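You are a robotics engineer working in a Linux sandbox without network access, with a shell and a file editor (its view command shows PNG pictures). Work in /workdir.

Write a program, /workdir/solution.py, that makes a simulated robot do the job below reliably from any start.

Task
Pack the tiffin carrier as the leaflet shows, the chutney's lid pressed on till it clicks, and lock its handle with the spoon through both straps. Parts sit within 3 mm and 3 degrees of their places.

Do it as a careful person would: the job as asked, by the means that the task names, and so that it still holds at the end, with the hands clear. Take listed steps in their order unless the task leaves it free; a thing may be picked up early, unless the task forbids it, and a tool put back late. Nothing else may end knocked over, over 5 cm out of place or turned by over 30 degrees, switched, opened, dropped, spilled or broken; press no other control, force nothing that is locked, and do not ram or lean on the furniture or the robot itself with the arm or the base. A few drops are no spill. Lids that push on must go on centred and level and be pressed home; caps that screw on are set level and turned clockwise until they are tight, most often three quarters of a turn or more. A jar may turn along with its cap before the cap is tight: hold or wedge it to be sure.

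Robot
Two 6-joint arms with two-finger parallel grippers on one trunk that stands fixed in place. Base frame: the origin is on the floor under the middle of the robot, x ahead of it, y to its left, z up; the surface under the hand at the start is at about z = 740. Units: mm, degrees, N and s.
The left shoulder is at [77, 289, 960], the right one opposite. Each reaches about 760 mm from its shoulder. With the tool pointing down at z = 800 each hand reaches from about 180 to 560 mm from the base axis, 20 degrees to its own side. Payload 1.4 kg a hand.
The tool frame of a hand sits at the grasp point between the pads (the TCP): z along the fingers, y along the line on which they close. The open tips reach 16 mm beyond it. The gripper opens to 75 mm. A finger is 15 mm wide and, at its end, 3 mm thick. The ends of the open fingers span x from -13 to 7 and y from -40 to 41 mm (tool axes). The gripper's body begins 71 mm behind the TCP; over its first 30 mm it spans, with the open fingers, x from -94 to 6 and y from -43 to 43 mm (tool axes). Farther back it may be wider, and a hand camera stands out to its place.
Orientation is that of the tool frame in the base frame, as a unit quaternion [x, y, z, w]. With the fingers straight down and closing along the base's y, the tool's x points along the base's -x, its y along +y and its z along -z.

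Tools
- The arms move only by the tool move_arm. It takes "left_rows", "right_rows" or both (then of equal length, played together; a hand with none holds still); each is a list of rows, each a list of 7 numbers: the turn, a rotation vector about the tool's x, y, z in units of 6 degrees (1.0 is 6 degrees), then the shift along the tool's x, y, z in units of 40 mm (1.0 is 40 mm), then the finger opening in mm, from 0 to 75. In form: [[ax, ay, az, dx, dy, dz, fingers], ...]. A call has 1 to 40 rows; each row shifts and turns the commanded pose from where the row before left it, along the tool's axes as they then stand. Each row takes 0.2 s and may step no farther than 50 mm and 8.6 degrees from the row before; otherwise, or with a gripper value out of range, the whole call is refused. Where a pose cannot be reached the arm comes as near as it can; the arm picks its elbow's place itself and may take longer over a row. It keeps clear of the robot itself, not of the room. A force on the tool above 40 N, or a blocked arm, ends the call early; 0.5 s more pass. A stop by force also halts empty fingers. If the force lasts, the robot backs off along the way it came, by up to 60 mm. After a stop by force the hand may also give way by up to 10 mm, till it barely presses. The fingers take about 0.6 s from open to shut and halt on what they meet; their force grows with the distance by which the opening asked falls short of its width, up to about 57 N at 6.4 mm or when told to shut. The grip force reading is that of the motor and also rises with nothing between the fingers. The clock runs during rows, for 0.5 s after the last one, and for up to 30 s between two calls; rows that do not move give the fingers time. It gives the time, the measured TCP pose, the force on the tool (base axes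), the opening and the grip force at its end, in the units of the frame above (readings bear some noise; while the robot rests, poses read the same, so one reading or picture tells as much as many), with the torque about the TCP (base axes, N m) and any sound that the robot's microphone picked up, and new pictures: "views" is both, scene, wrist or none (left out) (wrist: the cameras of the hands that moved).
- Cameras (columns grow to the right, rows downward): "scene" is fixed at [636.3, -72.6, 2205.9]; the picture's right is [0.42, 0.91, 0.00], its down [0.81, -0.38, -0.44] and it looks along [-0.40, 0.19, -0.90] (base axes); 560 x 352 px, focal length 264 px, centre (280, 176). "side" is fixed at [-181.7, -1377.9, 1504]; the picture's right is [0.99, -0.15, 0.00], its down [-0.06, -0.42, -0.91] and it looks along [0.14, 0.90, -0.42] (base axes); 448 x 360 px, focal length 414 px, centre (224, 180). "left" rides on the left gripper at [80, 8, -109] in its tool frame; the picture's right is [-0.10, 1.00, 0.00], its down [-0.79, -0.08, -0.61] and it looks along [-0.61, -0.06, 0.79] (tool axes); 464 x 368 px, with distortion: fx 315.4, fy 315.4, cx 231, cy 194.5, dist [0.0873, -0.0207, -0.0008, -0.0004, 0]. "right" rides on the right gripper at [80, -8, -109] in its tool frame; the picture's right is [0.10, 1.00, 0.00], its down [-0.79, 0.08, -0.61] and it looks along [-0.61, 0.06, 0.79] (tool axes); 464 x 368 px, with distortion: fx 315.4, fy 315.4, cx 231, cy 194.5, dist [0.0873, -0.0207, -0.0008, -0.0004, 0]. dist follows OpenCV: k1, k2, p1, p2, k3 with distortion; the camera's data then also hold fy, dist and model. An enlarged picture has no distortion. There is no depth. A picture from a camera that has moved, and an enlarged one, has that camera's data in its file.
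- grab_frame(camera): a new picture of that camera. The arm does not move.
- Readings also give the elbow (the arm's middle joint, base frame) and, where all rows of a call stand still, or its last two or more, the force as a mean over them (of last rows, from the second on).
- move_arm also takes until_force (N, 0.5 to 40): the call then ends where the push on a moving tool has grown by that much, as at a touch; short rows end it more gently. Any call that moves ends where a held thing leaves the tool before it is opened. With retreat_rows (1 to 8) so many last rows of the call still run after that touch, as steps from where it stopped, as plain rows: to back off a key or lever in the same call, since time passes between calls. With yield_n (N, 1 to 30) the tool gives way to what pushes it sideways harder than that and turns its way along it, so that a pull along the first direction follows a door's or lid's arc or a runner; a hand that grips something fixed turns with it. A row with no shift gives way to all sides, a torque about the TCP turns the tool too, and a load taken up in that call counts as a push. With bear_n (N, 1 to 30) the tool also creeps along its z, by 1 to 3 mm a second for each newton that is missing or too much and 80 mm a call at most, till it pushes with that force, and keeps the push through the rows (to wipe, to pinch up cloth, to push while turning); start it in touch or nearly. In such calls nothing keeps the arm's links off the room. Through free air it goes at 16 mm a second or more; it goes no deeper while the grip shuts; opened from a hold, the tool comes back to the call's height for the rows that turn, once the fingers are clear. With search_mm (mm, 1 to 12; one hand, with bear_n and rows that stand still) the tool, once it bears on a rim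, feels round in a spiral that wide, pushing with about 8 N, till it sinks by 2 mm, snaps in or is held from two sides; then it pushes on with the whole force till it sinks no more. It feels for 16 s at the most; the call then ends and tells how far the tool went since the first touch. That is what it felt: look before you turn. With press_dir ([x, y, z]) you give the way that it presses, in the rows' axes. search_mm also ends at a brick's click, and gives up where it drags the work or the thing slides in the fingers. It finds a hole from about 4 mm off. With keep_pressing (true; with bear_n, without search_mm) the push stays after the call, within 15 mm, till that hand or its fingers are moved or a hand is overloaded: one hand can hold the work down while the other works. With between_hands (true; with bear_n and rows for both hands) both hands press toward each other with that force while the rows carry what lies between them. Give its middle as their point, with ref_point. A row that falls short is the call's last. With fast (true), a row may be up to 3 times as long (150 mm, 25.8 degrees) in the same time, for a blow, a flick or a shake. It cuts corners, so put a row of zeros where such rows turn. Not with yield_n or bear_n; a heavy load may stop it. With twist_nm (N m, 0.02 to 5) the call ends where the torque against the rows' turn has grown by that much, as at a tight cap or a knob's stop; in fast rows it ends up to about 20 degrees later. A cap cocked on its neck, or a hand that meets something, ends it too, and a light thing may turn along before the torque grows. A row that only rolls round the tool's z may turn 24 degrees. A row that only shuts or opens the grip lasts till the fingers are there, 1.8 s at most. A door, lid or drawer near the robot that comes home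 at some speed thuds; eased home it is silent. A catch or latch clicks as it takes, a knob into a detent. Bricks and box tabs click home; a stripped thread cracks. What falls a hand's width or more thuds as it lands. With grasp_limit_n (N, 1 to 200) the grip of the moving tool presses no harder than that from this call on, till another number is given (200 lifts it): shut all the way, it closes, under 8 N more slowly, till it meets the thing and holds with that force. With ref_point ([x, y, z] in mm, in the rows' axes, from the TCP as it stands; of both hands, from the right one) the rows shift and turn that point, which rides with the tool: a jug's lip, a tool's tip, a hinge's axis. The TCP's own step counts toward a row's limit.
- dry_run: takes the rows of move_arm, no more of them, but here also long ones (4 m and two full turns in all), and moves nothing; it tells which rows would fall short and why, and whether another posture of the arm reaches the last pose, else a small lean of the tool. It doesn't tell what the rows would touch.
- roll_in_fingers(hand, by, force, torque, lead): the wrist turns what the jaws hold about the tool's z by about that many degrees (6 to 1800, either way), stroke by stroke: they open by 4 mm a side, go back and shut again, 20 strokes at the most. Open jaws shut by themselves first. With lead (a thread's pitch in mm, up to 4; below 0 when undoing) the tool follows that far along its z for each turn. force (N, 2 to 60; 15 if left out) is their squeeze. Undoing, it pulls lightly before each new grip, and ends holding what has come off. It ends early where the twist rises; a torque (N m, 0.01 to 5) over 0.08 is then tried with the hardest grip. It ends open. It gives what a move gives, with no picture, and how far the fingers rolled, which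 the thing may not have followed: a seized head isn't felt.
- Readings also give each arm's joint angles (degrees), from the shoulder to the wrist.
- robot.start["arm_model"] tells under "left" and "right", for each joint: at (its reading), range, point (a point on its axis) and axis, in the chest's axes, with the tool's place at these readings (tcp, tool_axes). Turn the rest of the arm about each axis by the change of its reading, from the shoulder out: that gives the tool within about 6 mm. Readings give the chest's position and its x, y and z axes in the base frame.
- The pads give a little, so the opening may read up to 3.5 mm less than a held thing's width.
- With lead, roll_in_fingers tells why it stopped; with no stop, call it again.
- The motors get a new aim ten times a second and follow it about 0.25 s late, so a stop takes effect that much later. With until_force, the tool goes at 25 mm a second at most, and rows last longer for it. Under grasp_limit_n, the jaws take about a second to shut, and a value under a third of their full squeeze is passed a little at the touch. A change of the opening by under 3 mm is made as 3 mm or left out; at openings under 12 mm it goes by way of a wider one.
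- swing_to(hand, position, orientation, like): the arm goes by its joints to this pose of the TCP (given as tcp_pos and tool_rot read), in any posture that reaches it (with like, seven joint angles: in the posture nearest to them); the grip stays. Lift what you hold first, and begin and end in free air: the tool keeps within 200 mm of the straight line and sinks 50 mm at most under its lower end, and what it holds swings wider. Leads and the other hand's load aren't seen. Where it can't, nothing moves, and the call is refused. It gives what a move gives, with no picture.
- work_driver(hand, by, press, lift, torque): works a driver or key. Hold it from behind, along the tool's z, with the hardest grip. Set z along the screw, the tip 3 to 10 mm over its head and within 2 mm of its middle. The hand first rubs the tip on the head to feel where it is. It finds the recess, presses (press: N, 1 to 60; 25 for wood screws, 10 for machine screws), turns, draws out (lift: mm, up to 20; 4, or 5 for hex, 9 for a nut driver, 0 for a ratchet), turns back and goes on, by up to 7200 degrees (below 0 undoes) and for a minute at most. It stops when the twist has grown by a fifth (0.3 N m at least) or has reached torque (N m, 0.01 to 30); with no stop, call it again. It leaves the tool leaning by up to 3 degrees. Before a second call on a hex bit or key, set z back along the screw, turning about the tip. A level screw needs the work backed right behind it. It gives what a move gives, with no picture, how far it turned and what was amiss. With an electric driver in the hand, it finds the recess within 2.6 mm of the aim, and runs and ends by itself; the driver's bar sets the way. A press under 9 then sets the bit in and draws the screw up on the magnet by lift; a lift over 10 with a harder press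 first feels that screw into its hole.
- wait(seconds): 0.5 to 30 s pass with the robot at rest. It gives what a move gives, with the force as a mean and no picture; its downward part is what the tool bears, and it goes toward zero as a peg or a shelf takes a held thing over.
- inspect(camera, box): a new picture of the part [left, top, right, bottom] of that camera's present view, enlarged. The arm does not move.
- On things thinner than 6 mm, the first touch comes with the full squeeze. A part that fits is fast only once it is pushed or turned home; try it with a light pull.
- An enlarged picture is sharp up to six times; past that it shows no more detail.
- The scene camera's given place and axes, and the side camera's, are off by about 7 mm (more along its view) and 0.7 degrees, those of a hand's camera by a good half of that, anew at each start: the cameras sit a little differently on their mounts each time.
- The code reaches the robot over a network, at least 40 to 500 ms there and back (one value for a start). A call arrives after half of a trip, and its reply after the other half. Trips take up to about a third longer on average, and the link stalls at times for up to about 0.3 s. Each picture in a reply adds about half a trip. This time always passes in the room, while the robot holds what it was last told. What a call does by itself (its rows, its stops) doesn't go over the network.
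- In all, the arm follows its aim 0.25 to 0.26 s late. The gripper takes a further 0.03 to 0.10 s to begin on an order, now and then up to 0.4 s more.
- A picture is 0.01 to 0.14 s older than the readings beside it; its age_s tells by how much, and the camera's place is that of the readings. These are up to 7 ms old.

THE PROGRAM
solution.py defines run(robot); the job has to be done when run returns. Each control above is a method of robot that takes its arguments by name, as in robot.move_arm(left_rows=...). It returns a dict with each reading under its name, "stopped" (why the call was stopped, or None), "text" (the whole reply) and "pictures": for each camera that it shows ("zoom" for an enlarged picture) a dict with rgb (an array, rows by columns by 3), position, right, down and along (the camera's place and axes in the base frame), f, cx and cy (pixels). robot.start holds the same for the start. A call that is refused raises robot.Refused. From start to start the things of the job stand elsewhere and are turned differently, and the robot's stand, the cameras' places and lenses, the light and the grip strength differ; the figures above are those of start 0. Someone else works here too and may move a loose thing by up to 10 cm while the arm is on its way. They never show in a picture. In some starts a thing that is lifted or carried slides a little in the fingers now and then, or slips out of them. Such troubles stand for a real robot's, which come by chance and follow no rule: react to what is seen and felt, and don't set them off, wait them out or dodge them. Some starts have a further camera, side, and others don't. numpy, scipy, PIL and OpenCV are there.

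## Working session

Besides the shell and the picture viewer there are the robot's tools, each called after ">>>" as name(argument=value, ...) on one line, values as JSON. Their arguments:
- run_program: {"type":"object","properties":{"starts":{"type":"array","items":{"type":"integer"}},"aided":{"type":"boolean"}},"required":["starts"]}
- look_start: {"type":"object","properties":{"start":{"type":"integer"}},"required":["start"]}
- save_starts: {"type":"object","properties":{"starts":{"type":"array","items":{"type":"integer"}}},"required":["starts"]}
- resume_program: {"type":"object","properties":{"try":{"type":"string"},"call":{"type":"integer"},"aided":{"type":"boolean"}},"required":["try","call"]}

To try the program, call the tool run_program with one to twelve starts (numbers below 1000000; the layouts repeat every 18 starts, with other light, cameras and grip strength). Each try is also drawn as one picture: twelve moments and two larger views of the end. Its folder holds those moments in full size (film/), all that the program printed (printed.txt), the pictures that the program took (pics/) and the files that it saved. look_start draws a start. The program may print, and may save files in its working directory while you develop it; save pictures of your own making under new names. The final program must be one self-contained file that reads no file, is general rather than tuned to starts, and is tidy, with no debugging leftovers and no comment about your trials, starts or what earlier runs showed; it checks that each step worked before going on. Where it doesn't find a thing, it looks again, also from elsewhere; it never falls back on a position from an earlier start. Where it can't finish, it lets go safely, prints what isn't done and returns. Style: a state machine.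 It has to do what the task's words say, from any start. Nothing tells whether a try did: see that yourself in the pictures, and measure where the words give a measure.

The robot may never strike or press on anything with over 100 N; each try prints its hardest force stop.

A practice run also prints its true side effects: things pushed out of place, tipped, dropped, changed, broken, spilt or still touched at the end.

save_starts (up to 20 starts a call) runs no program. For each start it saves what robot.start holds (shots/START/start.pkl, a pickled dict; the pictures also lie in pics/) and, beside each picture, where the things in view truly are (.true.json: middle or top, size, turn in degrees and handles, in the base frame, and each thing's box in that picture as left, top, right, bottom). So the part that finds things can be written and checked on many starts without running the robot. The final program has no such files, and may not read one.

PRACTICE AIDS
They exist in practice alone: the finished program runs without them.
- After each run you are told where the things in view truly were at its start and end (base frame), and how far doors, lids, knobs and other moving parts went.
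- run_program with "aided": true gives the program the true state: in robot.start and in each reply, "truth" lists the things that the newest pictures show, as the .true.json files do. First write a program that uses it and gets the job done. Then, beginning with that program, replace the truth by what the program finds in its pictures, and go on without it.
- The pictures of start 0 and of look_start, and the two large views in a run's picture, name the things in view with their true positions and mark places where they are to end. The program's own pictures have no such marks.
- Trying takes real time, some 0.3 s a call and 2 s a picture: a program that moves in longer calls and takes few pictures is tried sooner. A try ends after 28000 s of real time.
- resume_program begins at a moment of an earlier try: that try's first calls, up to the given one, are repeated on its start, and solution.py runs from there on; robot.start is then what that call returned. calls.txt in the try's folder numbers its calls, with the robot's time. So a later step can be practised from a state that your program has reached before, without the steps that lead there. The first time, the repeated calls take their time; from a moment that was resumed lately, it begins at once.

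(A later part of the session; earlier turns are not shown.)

>>> run_program(starts=[89,90,91,92,93,94,95,96,97,98,99,100])

```text
start 89: the program ran to its end; ended at 2490 s after 1101 calls; force stops 0; side effects: none; picture: runs/056_start89/film.png
truly, at the start (base frame, mm): carrier frame middle [422.0, 87.0, 824.0], turned -94.0 degrees; tiffin tin middle [266.0, 261.0, 763.0], turned 91.0 degrees; tiffin tin middle [291.0, 405.0, 763.0], turned 91.0 degrees; tiffin tin middle [449.0, 458.0, 763.0], turned 95.0 degrees; shallow tiffin lid middle [461.0, 271.0, 748.0], turned 83.0 degrees; fried paddu dumpling middle [287.0, -29.0, 757.0], turned -131.0 degrees; fried paddu dumpling middle [276.0, -132.0, 757.0], turned -50.0 degrees; fried paddu dumpling middle [274.0, -212.0, 757.0], turned -13.0 degrees; fried paddu dumpling middle [414.0, -281.0, 754.0], turned 71.0 degrees; small idli middle [361.0, -91.0, 754.0], turned 110.0 degrees; small idli middle [488.0, -265.0, 753.0], turned -63.0 degrees; small idli middle [458.0, -36.0, 754.0], turned -89.0 degrees; boondi laddu middle [436.0, -138.0, 759.0], turned 172.0 degrees; boondi laddu middle [642.0, -189.0, 755.0], turned 147.0 degrees; chutney cup middle [559.0, 86.0, 754.0], turned -67.0 degrees; carrier handle middle [581.0, 433.0, 763.0], turned -102.0 degrees
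truly, at the end (base frame, mm): carrier frame middle [422.0, 87.0, 824.0], turned -94.0 degrees; tiffin tin middle [424.0, 87.0, 851.0], turned -36.0 degrees; tiffin tin middle [423.0, 87.0, 767.0], turned -102.0 degrees; tiffin tin middle [424.0, 87.0, 809.0], turned 49.0 degrees; shallow tiffin lid middle [423.0, 88.0, 878.0], turned 93.0 degrees; fried paddu dumpling middle [402.0, 111.0, 761.0], turned -35.0 degrees; fried paddu dumpling middle [399.0, 66.0, 761.0], turned -64.0 degrees; fried paddu dumpling middle [444.0, 63.0, 761.0], turned 28.0 degrees; fried paddu dumpling middle [448.0, 110.0, 761.0], turned 93.0 degrees; small idli middle [408.0, 64.0, 800.0], turned -59.0 degrees; small idli middle [454.0, 85.0, 800.0], turned -81.0 degrees; small idli middle [411.0, 114.0, 800.0], turned -149.0 degrees; boondi laddu middle [398.0, 64.0, 847.0], turned 88.0 degrees; boondi laddu middle [401.0, 113.0, 847.0], turned -107.0 degrees; chutney cup middle [441.0, 86.0, 846.0], turned 0.0 degrees; carrier handle middle [423.0, 86.0, 910.0], turned 86.0 degrees

start 90: the program ran to its end; ended at 2268 s after 1041 calls; force stops 0; side effects: none; picture: runs/056_start90/film.png
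truly, at the start (base frame, mm): carrier frame middle [400.0, 45.0, 824.0], turned -77.0 degrees; tiffin tin middle [242.0, 222.0, 763.0], turned 76.0 degrees; tiffin tin middle [258.0, 403.0, 763.0], turned 104.0 degrees; tiffin tin middle [424.0, 420.0, 763.0], turned 96.0 degrees; shallow tiffin lid middle [396.0, 254.0, 748.0], turned 90.0 degrees; fried paddu dumpling middle [223.0, -103.0, 757.0], turned -90.0 degrees; fried paddu dumpling middle [301.0, -208.0, 757.0], turned -8.0 degrees; fried paddu dumpling middle [393.0, -349.0, 753.0], turned -135.0 degrees; fried paddu dumpling middle [549.0, -273.0, 753.0], turned 15.0 degrees; small idli middle [297.0, -79.0, 754.0], turned 14.0 degrees; small idli middle [204.0, -273.0, 754.0], turned 3.0 degrees; small idli middle [391.0, -93.0, 754.0], turned -115.0 degrees; boondi laddu middle [376.0, -196.0, 759.0], turned 169.0 degrees; boondi laddu middle [503.0, -190.0, 755.0], turned 53.0 degrees; chutney cup middle [225.0, 79.0, 754.0], turned 61.0 degrees; carrier handle middle [558.0, 206.0, 763.0], turned 84.0 degrees
truly, at the end (base frame, mm): carrier frame middle [400.0, 45.0, 824.0], turned -77.0 degrees; tiffin tin middle [400.0, 45.0, 767.0], turned 113.0 degrees; tiffin tin middle [398.0, 43.0, 851.0], turned -23.0 degrees; tiffin tin middle [399.0, 44.0, 809.0], turned 69.0 degrees; shallow tiffin lid middle [398.0, 43.0, 878.0], turned 36.0 degrees; fried paddu dumpling middle [383.0, 18.0, 761.0], turned -97.0 degrees; fried paddu dumpling middle [373.0, 61.0, 761.0], turned -26.0 degrees; fried paddu dumpling middle [416.0, 72.0, 761.0], turned -101.0 degrees; fried paddu dumpling middle [427.0, 28.0, 761.0], turned -33.0 degrees; small idli middle [380.0, 65.0, 800.0], turned -94.0 degrees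; small idli middle [428.0, 52.0, 800.0], turned -125.0 degrees; small idli middle [391.0, 16.0, 800.0], turned 92.0 degrees; boondi laddu middle [371.0, 62.0, 847.0], turned -163.0 degrees; boondi laddu middle [381.0, 14.0, 847.0], turned -30.0 degrees; chutney cup middle [417.0, 47.0, 846.0], turned 53.0 degrees; carrier handle middle [401.0, 46.0, 910.0], turned 103.0 degrees

start 91: the program ran to its end; ended at 2470 s after 1063 calls; force stops 0; side effects: none; picture: runs/056_start91/film.png
truly, at the start (base frame, mm): carrier frame middle [403.0, 57.0, 824.0], turned -94.0 degrees; tiffin tin middle [276.0, 221.0, 763.0], turned 93.0 degrees; tiffin tin middle [285.0, 391.0, 763.0], turned 83.0 degrees; tiffin tin middle [464.0, 420.0, 763.0], turned -94.0 degrees; shallow tiffin lid middle [511.0, 246.0, 748.0], turned 90.0 degrees; fried paddu dumpling middle [330.0, -106.0, 757.0], turned -128.0 degrees; fried paddu dumpling middle [401.0, -85.0, 757.0], turned -98.0 degrees; fried paddu dumpling middle [279.0, -180.0, 757.0], turned 64.0 degrees; fried paddu dumpling middle [436.0, -346.0, 753.0], turned 21.0 degrees; small idli middle [624.0, -321.0, 750.0], turned 172.0 degrees; small idli middle [359.0, -193.0, 754.0], turned 93.0 degrees; small idli middle [565.0, 130.0, 750.0], turned -108.0 degrees; boondi laddu middle [429.0, -176.0, 759.0], turned 173.0 degrees; boondi laddu middle [304.0, -257.0, 759.0], turned -161.0 degrees; chutney cup middle [236.0, 73.0, 754.0], turned 94.0 degrees; carrier handle middle [644.0, 377.0, 763.0], turned -108.0 degrees
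truly, at the end (base frame, mm): carrier frame middle [403.0, 57.0, 824.0], turned -94.0 degrees; tiffin tin middle [403.0, 55.0, 809.0], turned -63.0 degrees; tiffin tin middle [402.0, 56.0, 767.0], turned -111.0 degrees; tiffin tin middle [403.0, 55.0, 851.0], turned -137.0 degrees; shallow tiffin lid middle [403.0, 55.0, 878.0], turned -87.0 degrees; fried paddu dumpling middle [379.0, 35.0, 761.0], turned 60.0 degrees; fried paddu dumpling middle [382.0, 81.0, 761.0], turned 29.0 degrees; fried paddu dumpling middle [424.0, 31.0, 761.0], turned 85.0 degrees; fried paddu dumpling middle [428.0, 76.0, 761.0], turned 93.0 degrees; small idli middle [433.0, 53.0, 800.0], turned 148.0 degrees; small idli middle [391.0, 84.0, 800.0], turned 125.0 degrees; small idli middle [387.0, 33.0, 800.0], turned -166.0 degrees; boondi laddu middle [380.0, 80.0, 847.0], turned -121.0 degrees; boondi laddu middle [378.0, 34.0, 847.0], turned 135.0 degrees; chutney cup middle [421.0, 55.0, 846.0], turned -179.0 degrees; carrier handle middle [402.0, 57.0, 910.0], turned -94.0 degrees

start 92: the program ran to its end; ended at 2636 s after 1072 calls; force stops 0; side effects: none; picture: runs/056_start92/film.png
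truly, at the start (base frame, mm): carrier frame middle [418.0, -36.0, 824.0], turned -81.0 degrees; tiffin tin middle [267.0, 91.0, 763.0], turned 89.0 degrees; tiffin tin middle [321.0, 259.0, 763.0], turned 89.0 degrees; tiffin tin middle [479.0, 343.0, 763.0], turned 102.0 degrees; shallow tiffin lid middle [467.0, 123.0, 748.0], turned 90.0 degrees; fried paddu dumpling middle [272.0, -202.0, 757.0], turned -85.0 degrees; fried paddu dumpling middle [334.0, -188.0, 757.0], turned 9.0 degrees; fried paddu dumpling middle [318.0, -378.0, 757.0], turned -56.0 degrees; fried paddu dumpling middle [554.0, -146.0, 753.0], turned 88.0 degrees; small idli middle [649.0, -335.0, 750.0], turned -122.0 degrees; small idli middle [340.0, -290.0, 754.0], turned -105.0 degrees; small idli middle [467.0, -179.0, 754.0], turned 172.0 degrees; boondi laddu middle [432.0, -282.0, 759.0], turned 174.0 degrees; boondi laddu middle [422.0, -410.0, 759.0], turned 68.0 degrees; chutney cup middle [299.0, -95.0, 754.0], turned 76.0 degrees; carrier handle middle [575.0, 168.0, 763.0], turned -93.0 degrees
truly, at the end (base frame, mm): carrier frame middle [418.0, -36.0, 824.0], turned -81.0 degrees; tiffin tin middle [417.0, -37.0, 851.0], turned -42.0 degrees; tiffin tin middle [418.0, -37.0, 767.0], turned -48.0 degrees; tiffin tin middle [418.0, -37.0, 809.0], turned 40.0 degrees; shallow tiffin lid middle [416.0, -37.0, 878.0], turned 91.0 degrees; fried paddu dumpling middle [394.0, -17.0, 761.0], turned 21.0 degrees; fried paddu dumpling middle [445.0, -55.0, 761.0], turned 11.0 degrees; small idli middle [447.0, -32.0, 800.0], turned -143.0 degrees; small idli middle [399.0, -13.0, 800.0], turned -52.0 degrees; small idli middle [407.0, -62.0, 800.0], turned -67.0 degrees;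 boondi laddu middle [391.0, -16.0, 847.0], turned 36.0 degrees; boondi laddu middle [398.0, -63.0, 847.0], turned 60.0 degrees; carrier handle middle [417.0, -37.0, 910.0], turned -81.0 degrees; long locking spoon middle [419.0, -49.0, 890.0], turned -81.0 degrees; green chutney lid middle [438.0, -33.0, 857.0], turned 124.0 degrees; leaf-lined tray middle [352.0, -282.0, 742.0], turned -90.0 degrees

start 93: the program ran to its end; ended at 2886 s after 1197 calls; force stops 0; side effects: none; picture: runs/056_start93/film.png
truly, at the start (base frame, mm): carrier frame middle [479.0, -61.0, 824.0], turned -101.0 degrees; tiffin tin middle [347.0, 101.0, 763.0], turned 86.0 degrees; tiffin tin middle [327.0, 259.0, 763.0], turned 80.0 degrees; tiffin tin middle [497.0, 311.0, 763.0], turned 102.0 degrees; shallow tiffin lid middle [502.0, 133.0, 748.0], turned 83.0 degrees; fried paddu dumpling middle [377.0, -216.0, 757.0], turned -18.0 degrees; fried paddu dumpling middle [376.0, -307.0, 757.0], turned -94.0 degrees; fried paddu dumpling middle [314.0, -379.0, 757.0], turned -13.0 degrees; fried paddu dumpling middle [394.0, -446.0, 753.0], turned 131.0 degrees; small idli middle [361.0, -111.0, 750.0], turned 1.0 degrees; small idli middle [394.0, -382.0, 754.0], turned 98.0 degrees; small idli middle [515.0, -196.0, 754.0], turned 161.0 degrees; boondi laddu middle [593.0, -414.0, 755.0], turned -156.0 degrees; boondi laddu middle [516.0, -405.0, 759.0], turned 54.0 degrees; chutney cup middle [321.0, -33.0, 754.0], turned -24.0 degrees; carrier handle middle [662.0, 200.0, 763.0], turned -86.0 degrees
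truly, at the end (base frame, mm): carrier frame middle [479.0, -61.0, 824.0], turned -101.0 degrees; tiffin tin middle [479.0, -61.0, 767.0], turned 74.0 degrees; tiffin tin middle [479.0, -62.0, 809.0], turned -43.0 degrees; tiffin tin middle [479.0, -63.0, 851.0], turned 48.0 degrees; shallow tiffin lid middle [478.0, -62.0, 879.0], turned 78.0 degrees; fried paddu dumpling middle [452.0, -80.0, 761.0], turned -13.0 degrees; fried paddu dumpling middle [497.0, -88.0, 761.0], turned -20.0 degrees; fried paddu dumpling middle [460.0, -35.0, 761.0], turned -3.0 degrees; fried paddu dumpling middle [504.0, -41.0, 761.0], turned -163.0 degrees; small idli middle [470.0, -35.0, 800.0], turned 166.0 degrees; small idli middle [460.0, -83.0, 800.0], turned -108.0 degrees; small idli middle [507.0, -67.0, 800.0], turned 139.0 degrees; boondi laddu middle [460.0, -34.0, 847.0], turned -35.0 degrees; boondi laddu middle [451.0, -82.0, 847.0], turned 14.0 degrees; chutney cup middle [498.0, -65.0, 846.0], turned -73.0 degrees; carrier handle middle [479.0, -61.0, 911.0], turned -101.0 degrees

start 94: the program ran to its end; ended at 2915 s after 1278 calls; force stops 0; side effects: none; picture: runs/056_start94/film.png
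truly, at the start (base frame, mm): carrier frame middle [466.0, 66.0, 824.0], turned -92.0 degrees; tiffin tin middle [352.0, 227.0, 763.0], turned 95.0 degrees; tiffin tin middle [341.0, 396.0, 763.0], turned 100.0 degrees; tiffin tin middle [509.0, 407.0, 763.0], turned 79.0 degrees; shallow tiffin lid middle [522.0, 228.0, 748.0], turned 96.0 degrees; fried paddu dumpling middle [340.0, -53.0, 755.0], turned -58.0 degrees; fried paddu dumpling middle [508.0, -263.0, 757.0], turned 59.0 degrees; fried paddu dumpling middle [328.0, -300.0, 757.0], turned -14.0 degrees; fried paddu dumpling middle [412.0, -64.0, 757.0], turned 44.0 degrees; small idli middle [423.0, -252.0, 754.0], turned 85.0 degrees; small idli middle [401.0, -320.0, 754.0], turned -83.0 degrees; small idli middle [487.0, -110.0, 754.0], turned 138.0 degrees; boondi laddu middle [489.0, -190.0, 759.0], turned 175.0 degrees; boondi laddu middle [598.0, -299.0, 755.0], turned 101.0 degrees; chutney cup middle [637.0, 7.0, 754.0], turned 81.0 degrees; carrier handle middle [646.0, 256.0, 763.0], turned 83.0 degrees
truly, at the end (base frame, mm): carrier frame middle [466.0, 66.0, 824.0], turned -92.0 degrees; tiffin tin middle [467.0, 66.0, 809.0], turned -21.0 degrees; tiffin tin middle [466.0, 66.0, 767.0], turned -51.0 degrees; tiffin tin middle [467.0, 66.0, 851.0], turned 71.0 degrees; shallow tiffin lid middle [468.0, 66.0, 879.0], turned 169.0 degrees; fried paddu dumpling middle [443.0, 45.0, 761.0], turned -73.0 degrees; fried paddu dumpling middle [490.0, 88.0, 761.0], turned 122.0 degrees; fried paddu dumpling middle [488.0, 42.0, 761.0], turned -20.0 degrees; fried paddu dumpling middle [446.0, 90.0, 761.0], turned 121.0 degrees; small idli middle [452.0, 92.0, 800.0], turned 98.0 degrees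; small idli middle [451.0, 40.0, 800.0], turned 131.0 degrees; small idli middle [495.0, 65.0, 800.0], turned 177.0 degrees; boondi laddu middle [441.0, 42.0, 847.0], turned 107.0 degrees; boondi laddu middle [444.0, 91.0, 847.0], turned 81.0 degrees; chutney cup middle [485.0, 64.0, 846.0], turned 50.0 degrees; carrier handle middle [467.0, 66.0, 911.0], turned 88.0 degrees

start 95: the program ran to its end; ended at 2983 s after 1243 calls; force stops 0; side effects: none; picture: runs/056_start95/film.png
truly, at the start (base frame, mm): carrier frame middle [441.0, -73.0, 824.0], turned -77.0 degrees; tiffin tin middle [278.0, 93.0, 763.0], turned 92.0 degrees; tiffin tin middle [300.0, 290.0, 763.0], turned 92.0 degrees; tiffin tin middle [633.0, 309.0, 763.0], turned -92.0 degrees; shallow tiffin lid middle [454.0, 159.0, 748.0], turned 82.0 degrees; fried paddu dumpling middle [305.0, -185.0, 757.0], turned 57.0 degrees; fried paddu dumpling middle [303.0, -422.0, 757.0], turned 45.0 degrees; fried paddu dumpling middle [373.0, -446.0, 753.0], turned 80.0 degrees; fried paddu dumpling middle [579.0, -5.0, 753.0], turned 32.0 degrees; small idli middle [373.0, -300.0, 754.0], turned 63.0 degrees; small idli middle [508.0, -357.0, 753.0], turned -83.0 degrees; small idli middle [374.0, -224.0, 754.0], turned 160.0 degrees; boondi laddu middle [668.0, -337.0, 755.0], turned -45.0 degrees; boondi laddu middle [569.0, -402.0, 755.0], turned 21.0 degrees; chutney cup middle [293.0, -17.0, 754.0], turned 103.0 degrees; carrier handle middle [577.0, 136.0, 763.0], turned -107.0 degrees
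truly, at the end (base frame, mm): carrier frame middle [441.0, -73.0, 824.0], turned -77.0 degrees; tiffin tin middle [441.0, -73.0, 767.0], turned 45.0 degrees; tiffin tin middle [442.0, -72.0, 809.0], turned -43.0 degrees; tiffin tin middle [442.0, -73.0, 851.0], turned -158.0 degrees; shallow tiffin lid middle [442.0, -74.0, 878.0], turned 80.0 degrees; fried paddu dumpling middle [426.0, -100.0, 761.0], turned 12.0 degrees; fried paddu dumpling middle [457.0, -46.0, 761.0], turned 39.0 degrees; fried paddu dumpling middle [415.0, -56.0, 761.0], turned 66.0 degrees; fried paddu dumpling middle [468.0, -89.0, 761.0], turned 47.0 degrees; small idli middle [423.0, -51.0, 800.0], turned -64.0 degrees; small idli middle [471.0, -64.0, 800.0], turned -58.0 degrees; small idli middle [435.0, -100.0, 800.0], turned -37.0 degrees; boondi laddu middle [425.0, -102.0, 847.0], turned -36.0 degrees; boondi laddu middle [413.0, -56.0, 847.0], turned 115.0 degrees; chutney cup middle [459.0, -69.0, 846.0], turned 57.0 degrees; carrier handle middle [440.0, -74.0, 910.0], turned -77.0 degrees

start 96: the program ran to its end; ended at 2672 s after 1190 calls; force stops 0; side effects: none; picture: runs/056_start96/film.png
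truly, at the start (base frame, mm): carrier frame middle [457.0, 52.0, 824.0], turned 109.0 degrees; tiffin tin middle [252.0, 209.0, 763.0], turned 102.0 degrees; tiffin tin middle [303.0, 388.0, 763.0], turned 78.0 degrees; tiffin tin middle [466.0, 432.0, 763.0], turned 100.0 degrees; shallow tiffin lid middle [406.0, 214.0, 748.0], turned 89.0 degrees; fried paddu dumpling middle [221.0, -131.0, 757.0], turned -81.0 degrees; fried paddu dumpling middle [251.0, -347.0, 755.0], turned 117.0 degrees; fried paddu dumpling middle [372.0, -116.0, 757.0], turned 73.0 degrees; fried paddu dumpling middle [289.0, -93.0, 757.0], turned -44.0 degrees; small idli middle [307.0, -204.0, 754.0], turned 67.0 degrees; small idli middle [313.0, -284.0, 754.0], turned 104.0 degrees; small idli middle [557.0, -282.0, 750.0], turned 3.0 degrees; boondi laddu middle [387.0, -198.0, 759.0], turned 178.0 degrees; boondi laddu middle [232.0, -265.0, 759.0], turned 147.0 degrees; chutney cup middle [217.0, 88.0, 754.0], turned 63.0 degrees; carrier handle middle [521.0, 232.0, 763.0], turned -80.0 degrees
truly, at the end (base frame, mm): carrier frame middle [457.0, 52.0, 824.0], turned 109.0 degrees; tiffin tin middle [457.0, 52.0, 809.0], turned -29.0 degrees; tiffin tin middle [458.0, 52.0, 767.0], turned -83.0 degrees; tiffin tin middle [458.0, 52.0, 851.0], turned 79.0 degrees; shallow tiffin lid middle [457.0, 51.0, 878.0], turned 62.0 degrees; fried paddu dumpling middle [488.0, 39.0, 761.0], turned -12.0 degrees; fried paddu dumpling middle [472.0, 81.0, 761.0], turned 95.0 degrees; fried paddu dumpling middle [445.0, 23.0, 761.0], turned 72.0 degrees; fried paddu dumpling middle [429.0, 66.0, 761.0], turned -74.0 degrees; small idli middle [434.0, 70.0, 800.0], turned 160.0 degrees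; small idli middle [452.0, 22.0, 800.0], turned 0.0 degrees; small idli middle [485.0, 62.0, 800.0], turned 21.0 degrees; boondi laddu middle [428.0, 66.0, 847.0], turned -63.0 degrees; boondi laddu middle [443.0, 21.0, 847.0], turned -49.0 degrees; chutney cup middle [475.0, 57.0, 846.0], turned 12.0 degrees; carrier handle middle [458.0, 52.0, 910.0], turned -71.0 degrees

start 97: the program ran to its end; ended at 2720 s after 1142 calls; force stops 0; side effects: tf paddu1 broken; picture: runs/056_start97/film.png
truly, at the start (base frame, mm): carrier frame middle [485.0, 157.0, 824.0], turned -169.0 degrees; tiffin tin middle [235.0, 307.0, 763.0], turned 105.0 degrees; tiffin tin middle [262.0, 477.0, 763.0], turned -1.0 degrees; tiffin tin middle [436.0, 560.0, 763.0], turned 2.0 degrees; shallow tiffin lid middle [401.0, 345.0, 748.0], turned 89.0 degrees; fried paddu dumpling middle [230.0, 0.0, 757.0], turned -88.0 degrees; fried paddu dumpling middle [313.0, 43.0, 757.0], turned -19.0 degrees; fried paddu dumpling middle [235.0, -97.0, 757.0], turned 109.0 degrees; fried paddu dumpling middle [329.0, -88.0, 757.0], turned -63.0 degrees; small idli middle [405.0, -163.0, 754.0], turned 141.0 degrees; small idli middle [493.0, -205.0, 750.0], turned 167.0 degrees; small idli middle [411.0, 10.0, 754.0], turned 172.0 degrees; boondi laddu middle [386.0, -87.0, 759.0], turned 171.0 degrees; boondi laddu middle [594.0, -182.0, 755.0], turned -121.0 degrees; chutney cup middle [238.0, 192.0, 754.0], turned 90.0 degrees; carrier handle middle [562.0, 389.0, 763.0], turned 96.0 degrees
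truly, at the end (base frame, mm): carrier frame middle [485.0, 157.0, 824.0], turned -169.0 degrees; tiffin tin middle [485.0, 156.0, 767.0], turned -164.0 degrees; tiffin tin middle [485.0, 157.0, 809.0], turned -113.0 degrees; tiffin tin middle [485.0, 157.0, 851.0], turned -112.0 degrees; shallow tiffin lid middle [484.0, 156.0, 879.0], turned 74.0 degrees; fried paddu dumpling middle [502.0, 183.0, 761.0], turned 113.0 degrees; fried paddu dumpling middle [459.0, 173.0, 761.0], turned -133.0 degrees; fried paddu dumpling middle [512.0, 140.0, 761.0], turned 137.0 degrees; fried paddu dumpling middle [468.0, 130.0, 761.0], turned 152.0 degrees; small idli middle [490.0, 128.0, 800.0], turned 112.0 degrees; small idli middle [507.0, 176.0, 800.0], turned -127.0 degrees; small idli middle [457.0, 165.0, 800.0], turned -111.0 degrees; boondi laddu middle [457.0, 175.0, 847.0], turned -58.0 degrees; boondi laddu middle [503.0, 185.0, 847.0], turned 75.0 degrees; chutney cup middle [489.0, 139.0, 846.0], turned 102.0 degrees; carrier handle middle [484.0, 157.0, 911.0], turned 11.0 degrees

start 98: the program ran to its end; ended at 2570 s after 1117 calls; force stops 0; side effects: none; picture: runs/056_start98/film.png
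truly, at the start (base frame, mm): carrier frame middle [452.0, 80.0, 824.0], turned -93.0 degrees; tiffin tin middle [279.0, 251.0, 763.0], turned 104.0 degrees; tiffin tin middle [299.0, 444.0, 763.0], turned 68.0 degrees; tiffin tin middle [516.0, 524.0, 763.0], turned -7.0 degrees; shallow tiffin lid middle [484.0, 283.0, 748.0], turned 101.0 degrees; fried paddu dumpling middle [314.0, -15.0, 757.0], turned 147.0 degrees; fried paddu dumpling middle [305.0, -156.0, 757.0], turned 90.0 degrees; fried paddu dumpling middle [548.0, -241.0, 753.0], turned 8.0 degrees; fried paddu dumpling middle [614.0, 139.0, 753.0], turned 90.0 degrees; small idli middle [380.0, -143.0, 754.0], turned 63.0 degrees; small idli middle [465.0, -213.0, 754.0], turned -2.0 degrees; small idli middle [460.0, -32.0, 754.0], turned 109.0 degrees; boondi laddu middle [460.0, -143.0, 759.0], turned 174.0 degrees; boondi laddu middle [642.0, -224.0, 755.0], turned 76.0 degrees; chutney cup middle [305.0, 135.0, 754.0], turned -178.0 degrees; carrier handle middle [688.0, 378.0, 763.0], turned 0.0 degrees
truly, at the end (base frame, mm): carrier frame middle [452.0, 80.0, 824.0], turned -93.0 degrees; tiffin tin middle [452.0, 79.0, 809.0], turned -44.0 degrees; tiffin tin middle [452.0, 79.0, 767.0], turned -83.0 degrees; tiffin tin middle [452.0, 80.0, 851.0], turned -19.0 degrees; shallow tiffin lid middle [453.0, 79.0, 878.0], turned 100.0 degrees; fried paddu dumpling middle [430.0, 58.0, 761.0], turned 134.0 degrees; fried paddu dumpling middle [476.0, 101.0, 761.0], turned 54.0 degrees; fried paddu dumpling middle [473.0, 56.0, 761.0], turned 25.0 degrees; small idli middle [437.0, 54.0, 800.0], turned 34.0 degrees; small idli middle [438.0, 105.0, 800.0], turned -1.0 degrees; small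 idli middle [482.0, 78.0, 800.0], turned 36.0 degrees; boondi laddu middle [428.0, 57.0, 847.0], turned 105.0 degrees; boondi laddu middle [430.0, 106.0, 847.0], turned 179.0 degrees; chutney cup middle [471.0, 79.0, 846.0], turned -81.0 degrees; carrier handle middle [453.0, 80.0, 910.0], turned -93.0 degrees; long locking spoon middle [451.0, 65.0, 890.0], turned -93.0 degrees

start 99: the program ran to its end; ended at 2675 s after 1186 calls; force stops 0; side effects: none; picture: runs/056_start99/film.png
truly, at the start (base frame, mm): carrier frame middle [498.0, -6.0, 824.0], turned 88.0 degrees; tiffin tin middle [286.0, 159.0, 763.0], turned 90.0 degrees; tiffin tin middle [271.0, 311.0, 763.0], turned 88.0 degrees; tiffin tin middle [443.0, 345.0, 763.0], turned 65.0 degrees; shallow tiffin lid middle [454.0, 155.0, 748.0], turned 83.0 degrees; fried paddu dumpling middle [475.0, -271.0, 757.0], turned 145.0 degrees; fried paddu dumpling middle [360.0, -336.0, 757.0], turned -145.0 degrees; fried paddu dumpling middle [282.0, -378.0, 755.0], turned 160.0 degrees; fried paddu dumpling middle [337.0, -115.0, 757.0], turned -172.0 degrees; small idli middle [351.0, -239.0, 754.0], turned 60.0 degrees; small idli middle [653.0, -350.0, 750.0], turned 77.0 degrees; small idli middle [365.0, -24.0, 750.0], turned 62.0 degrees; boondi laddu middle [632.0, -282.0, 755.0], turned 87.0 degrees; boondi laddu middle [427.0, -366.0, 759.0], turned 78.0 degrees; chutney cup middle [274.0, 55.0, 754.0], turned -175.0 degrees; carrier handle middle [563.0, 220.0, 763.0], turned -90.0 degrees
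truly, at the end (base frame, mm): carrier frame middle [498.0, -6.0, 824.0], turned 88.0 degrees; tiffin tin middle [498.0, -5.0, 767.0], turned 36.0 degrees; tiffin tin middle [498.0, -6.0, 851.0], turned -58.0 degrees; tiffin tin middle [498.0, -6.0, 809.0], turned 25.0 degrees; shallow tiffin lid middle [498.0, -5.0, 879.0], turned 92.0 degrees; fried paddu dumpling middle [522.0, 17.0, 761.0], turned -152.0 degrees; fried paddu dumpling middle [477.0, 19.0, 761.0], turned -106.0 degrees; fried paddu dumpling middle [519.0, -29.0, 761.0], turned -139.0 degrees; fried paddu dumpling middle [476.0, -26.0, 761.0], turned 162.0 degrees; small idli middle [483.0, -31.0, 800.0], turned -167.0 degrees; small idli middle [527.0, -9.0, 800.0], turned 74.0 degrees; small idli middle [483.0, 20.0, 800.0], turned 60.0 degrees; boondi laddu middle [476.0, 20.0, 847.0], turned 135.0 degrees; boondi laddu middle [473.0, -28.0, 847.0], turned 85.0 degrees; carrier handle middle [498.0, -7.0, 911.0], turned -92.0 degrees; long locking spoon middle [498.0, -21.0, 890.0], turned -92.0 degrees

start 100: the program ran to its end; ended at 2817 s after 1160 calls; force stops 0; side effects: tf paddu1 broken; picture: runs/056_start100/film.png
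truly, at the start (base frame, mm): carrier frame middle [432.0, 100.0, 824.0], turned -87.0 degrees; tiffin tin middle [270.0, 282.0, 763.0], turned 92.0 degrees; tiffin tin middle [287.0, 429.0, 763.0], turned 89.0 degrees; tiffin tin middle [494.0, 515.0, 763.0], turned 99.0 degrees; shallow tiffin lid middle [452.0, 291.0, 748.0], turned 103.0 degrees; fried paddu dumpling middle [292.0, -62.0, 757.0], turned -86.0 degrees; fried paddu dumpling middle [365.0, -18.0, 757.0], turned 37.0 degrees; fried paddu dumpling middle [565.0, -267.0, 753.0], turned -147.0 degrees; fried paddu dumpling middle [544.0, 57.0, 753.0], turned 11.0 degrees; small idli middle [546.0, 150.0, 750.0], turned -103.0 degrees; small idli middle [373.0, -110.0, 754.0], turned -28.0 degrees; small idli middle [294.0, -222.0, 754.0], turned 28.0 degrees; boondi laddu middle [451.0, -144.0, 759.0], turned 173.0 degrees; boondi laddu middle [687.0, -187.0, 755.0], turned -174.0 degrees; chutney cup middle [254.0, 137.0, 754.0], turned 90.0 degrees; carrier handle middle [580.0, 343.0, 763.0], turned -72.0 degrees
truly, at the end (base frame, mm): carrier frame middle [432.0, 100.0, 824.0], turned -87.0 degrees; tiffin tin middle [432.0, 100.0, 809.0], turned -74.0 degrees; tiffin tin middle [432.0, 99.0, 767.0], turned -87.0 degrees; tiffin tin middle [432.0, 99.0, 851.0], turned 93.0 degrees; shallow tiffin lid middle [431.0, 100.0, 879.0], turned 104.0 degrees; fried paddu dumpling middle [410.0, 121.0, 761.0], turned 27.0 degrees; fried paddu dumpling middle [412.0, 76.0, 761.0], turned 91.0 degrees; fried paddu dumpling middle [457.0, 80.0, 761.0], turned -52.0 degrees; fried paddu dumpling middle [454.0, 125.0, 761.0], turned 65.0 degrees; small idli middle [420.0, 74.0, 800.0], turned -154.0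 degrees; small idli middle [416.0, 124.0, 800.0], turned -130.0 degrees; small idli middle [461.0, 101.0, 800.0], turned 104.0 degrees; boondi laddu middle [407.0, 122.0, 847.0], turned -53.0 degrees; boondi laddu middle [409.0, 73.0, 847.0], turned -152.0 degrees; carrier handle middle [433.0, 101.0, 911.0], turned -87.0 degrees; long locking spoon middle [434.0, 84.0, 890.0], turned -87.0 degrees
```

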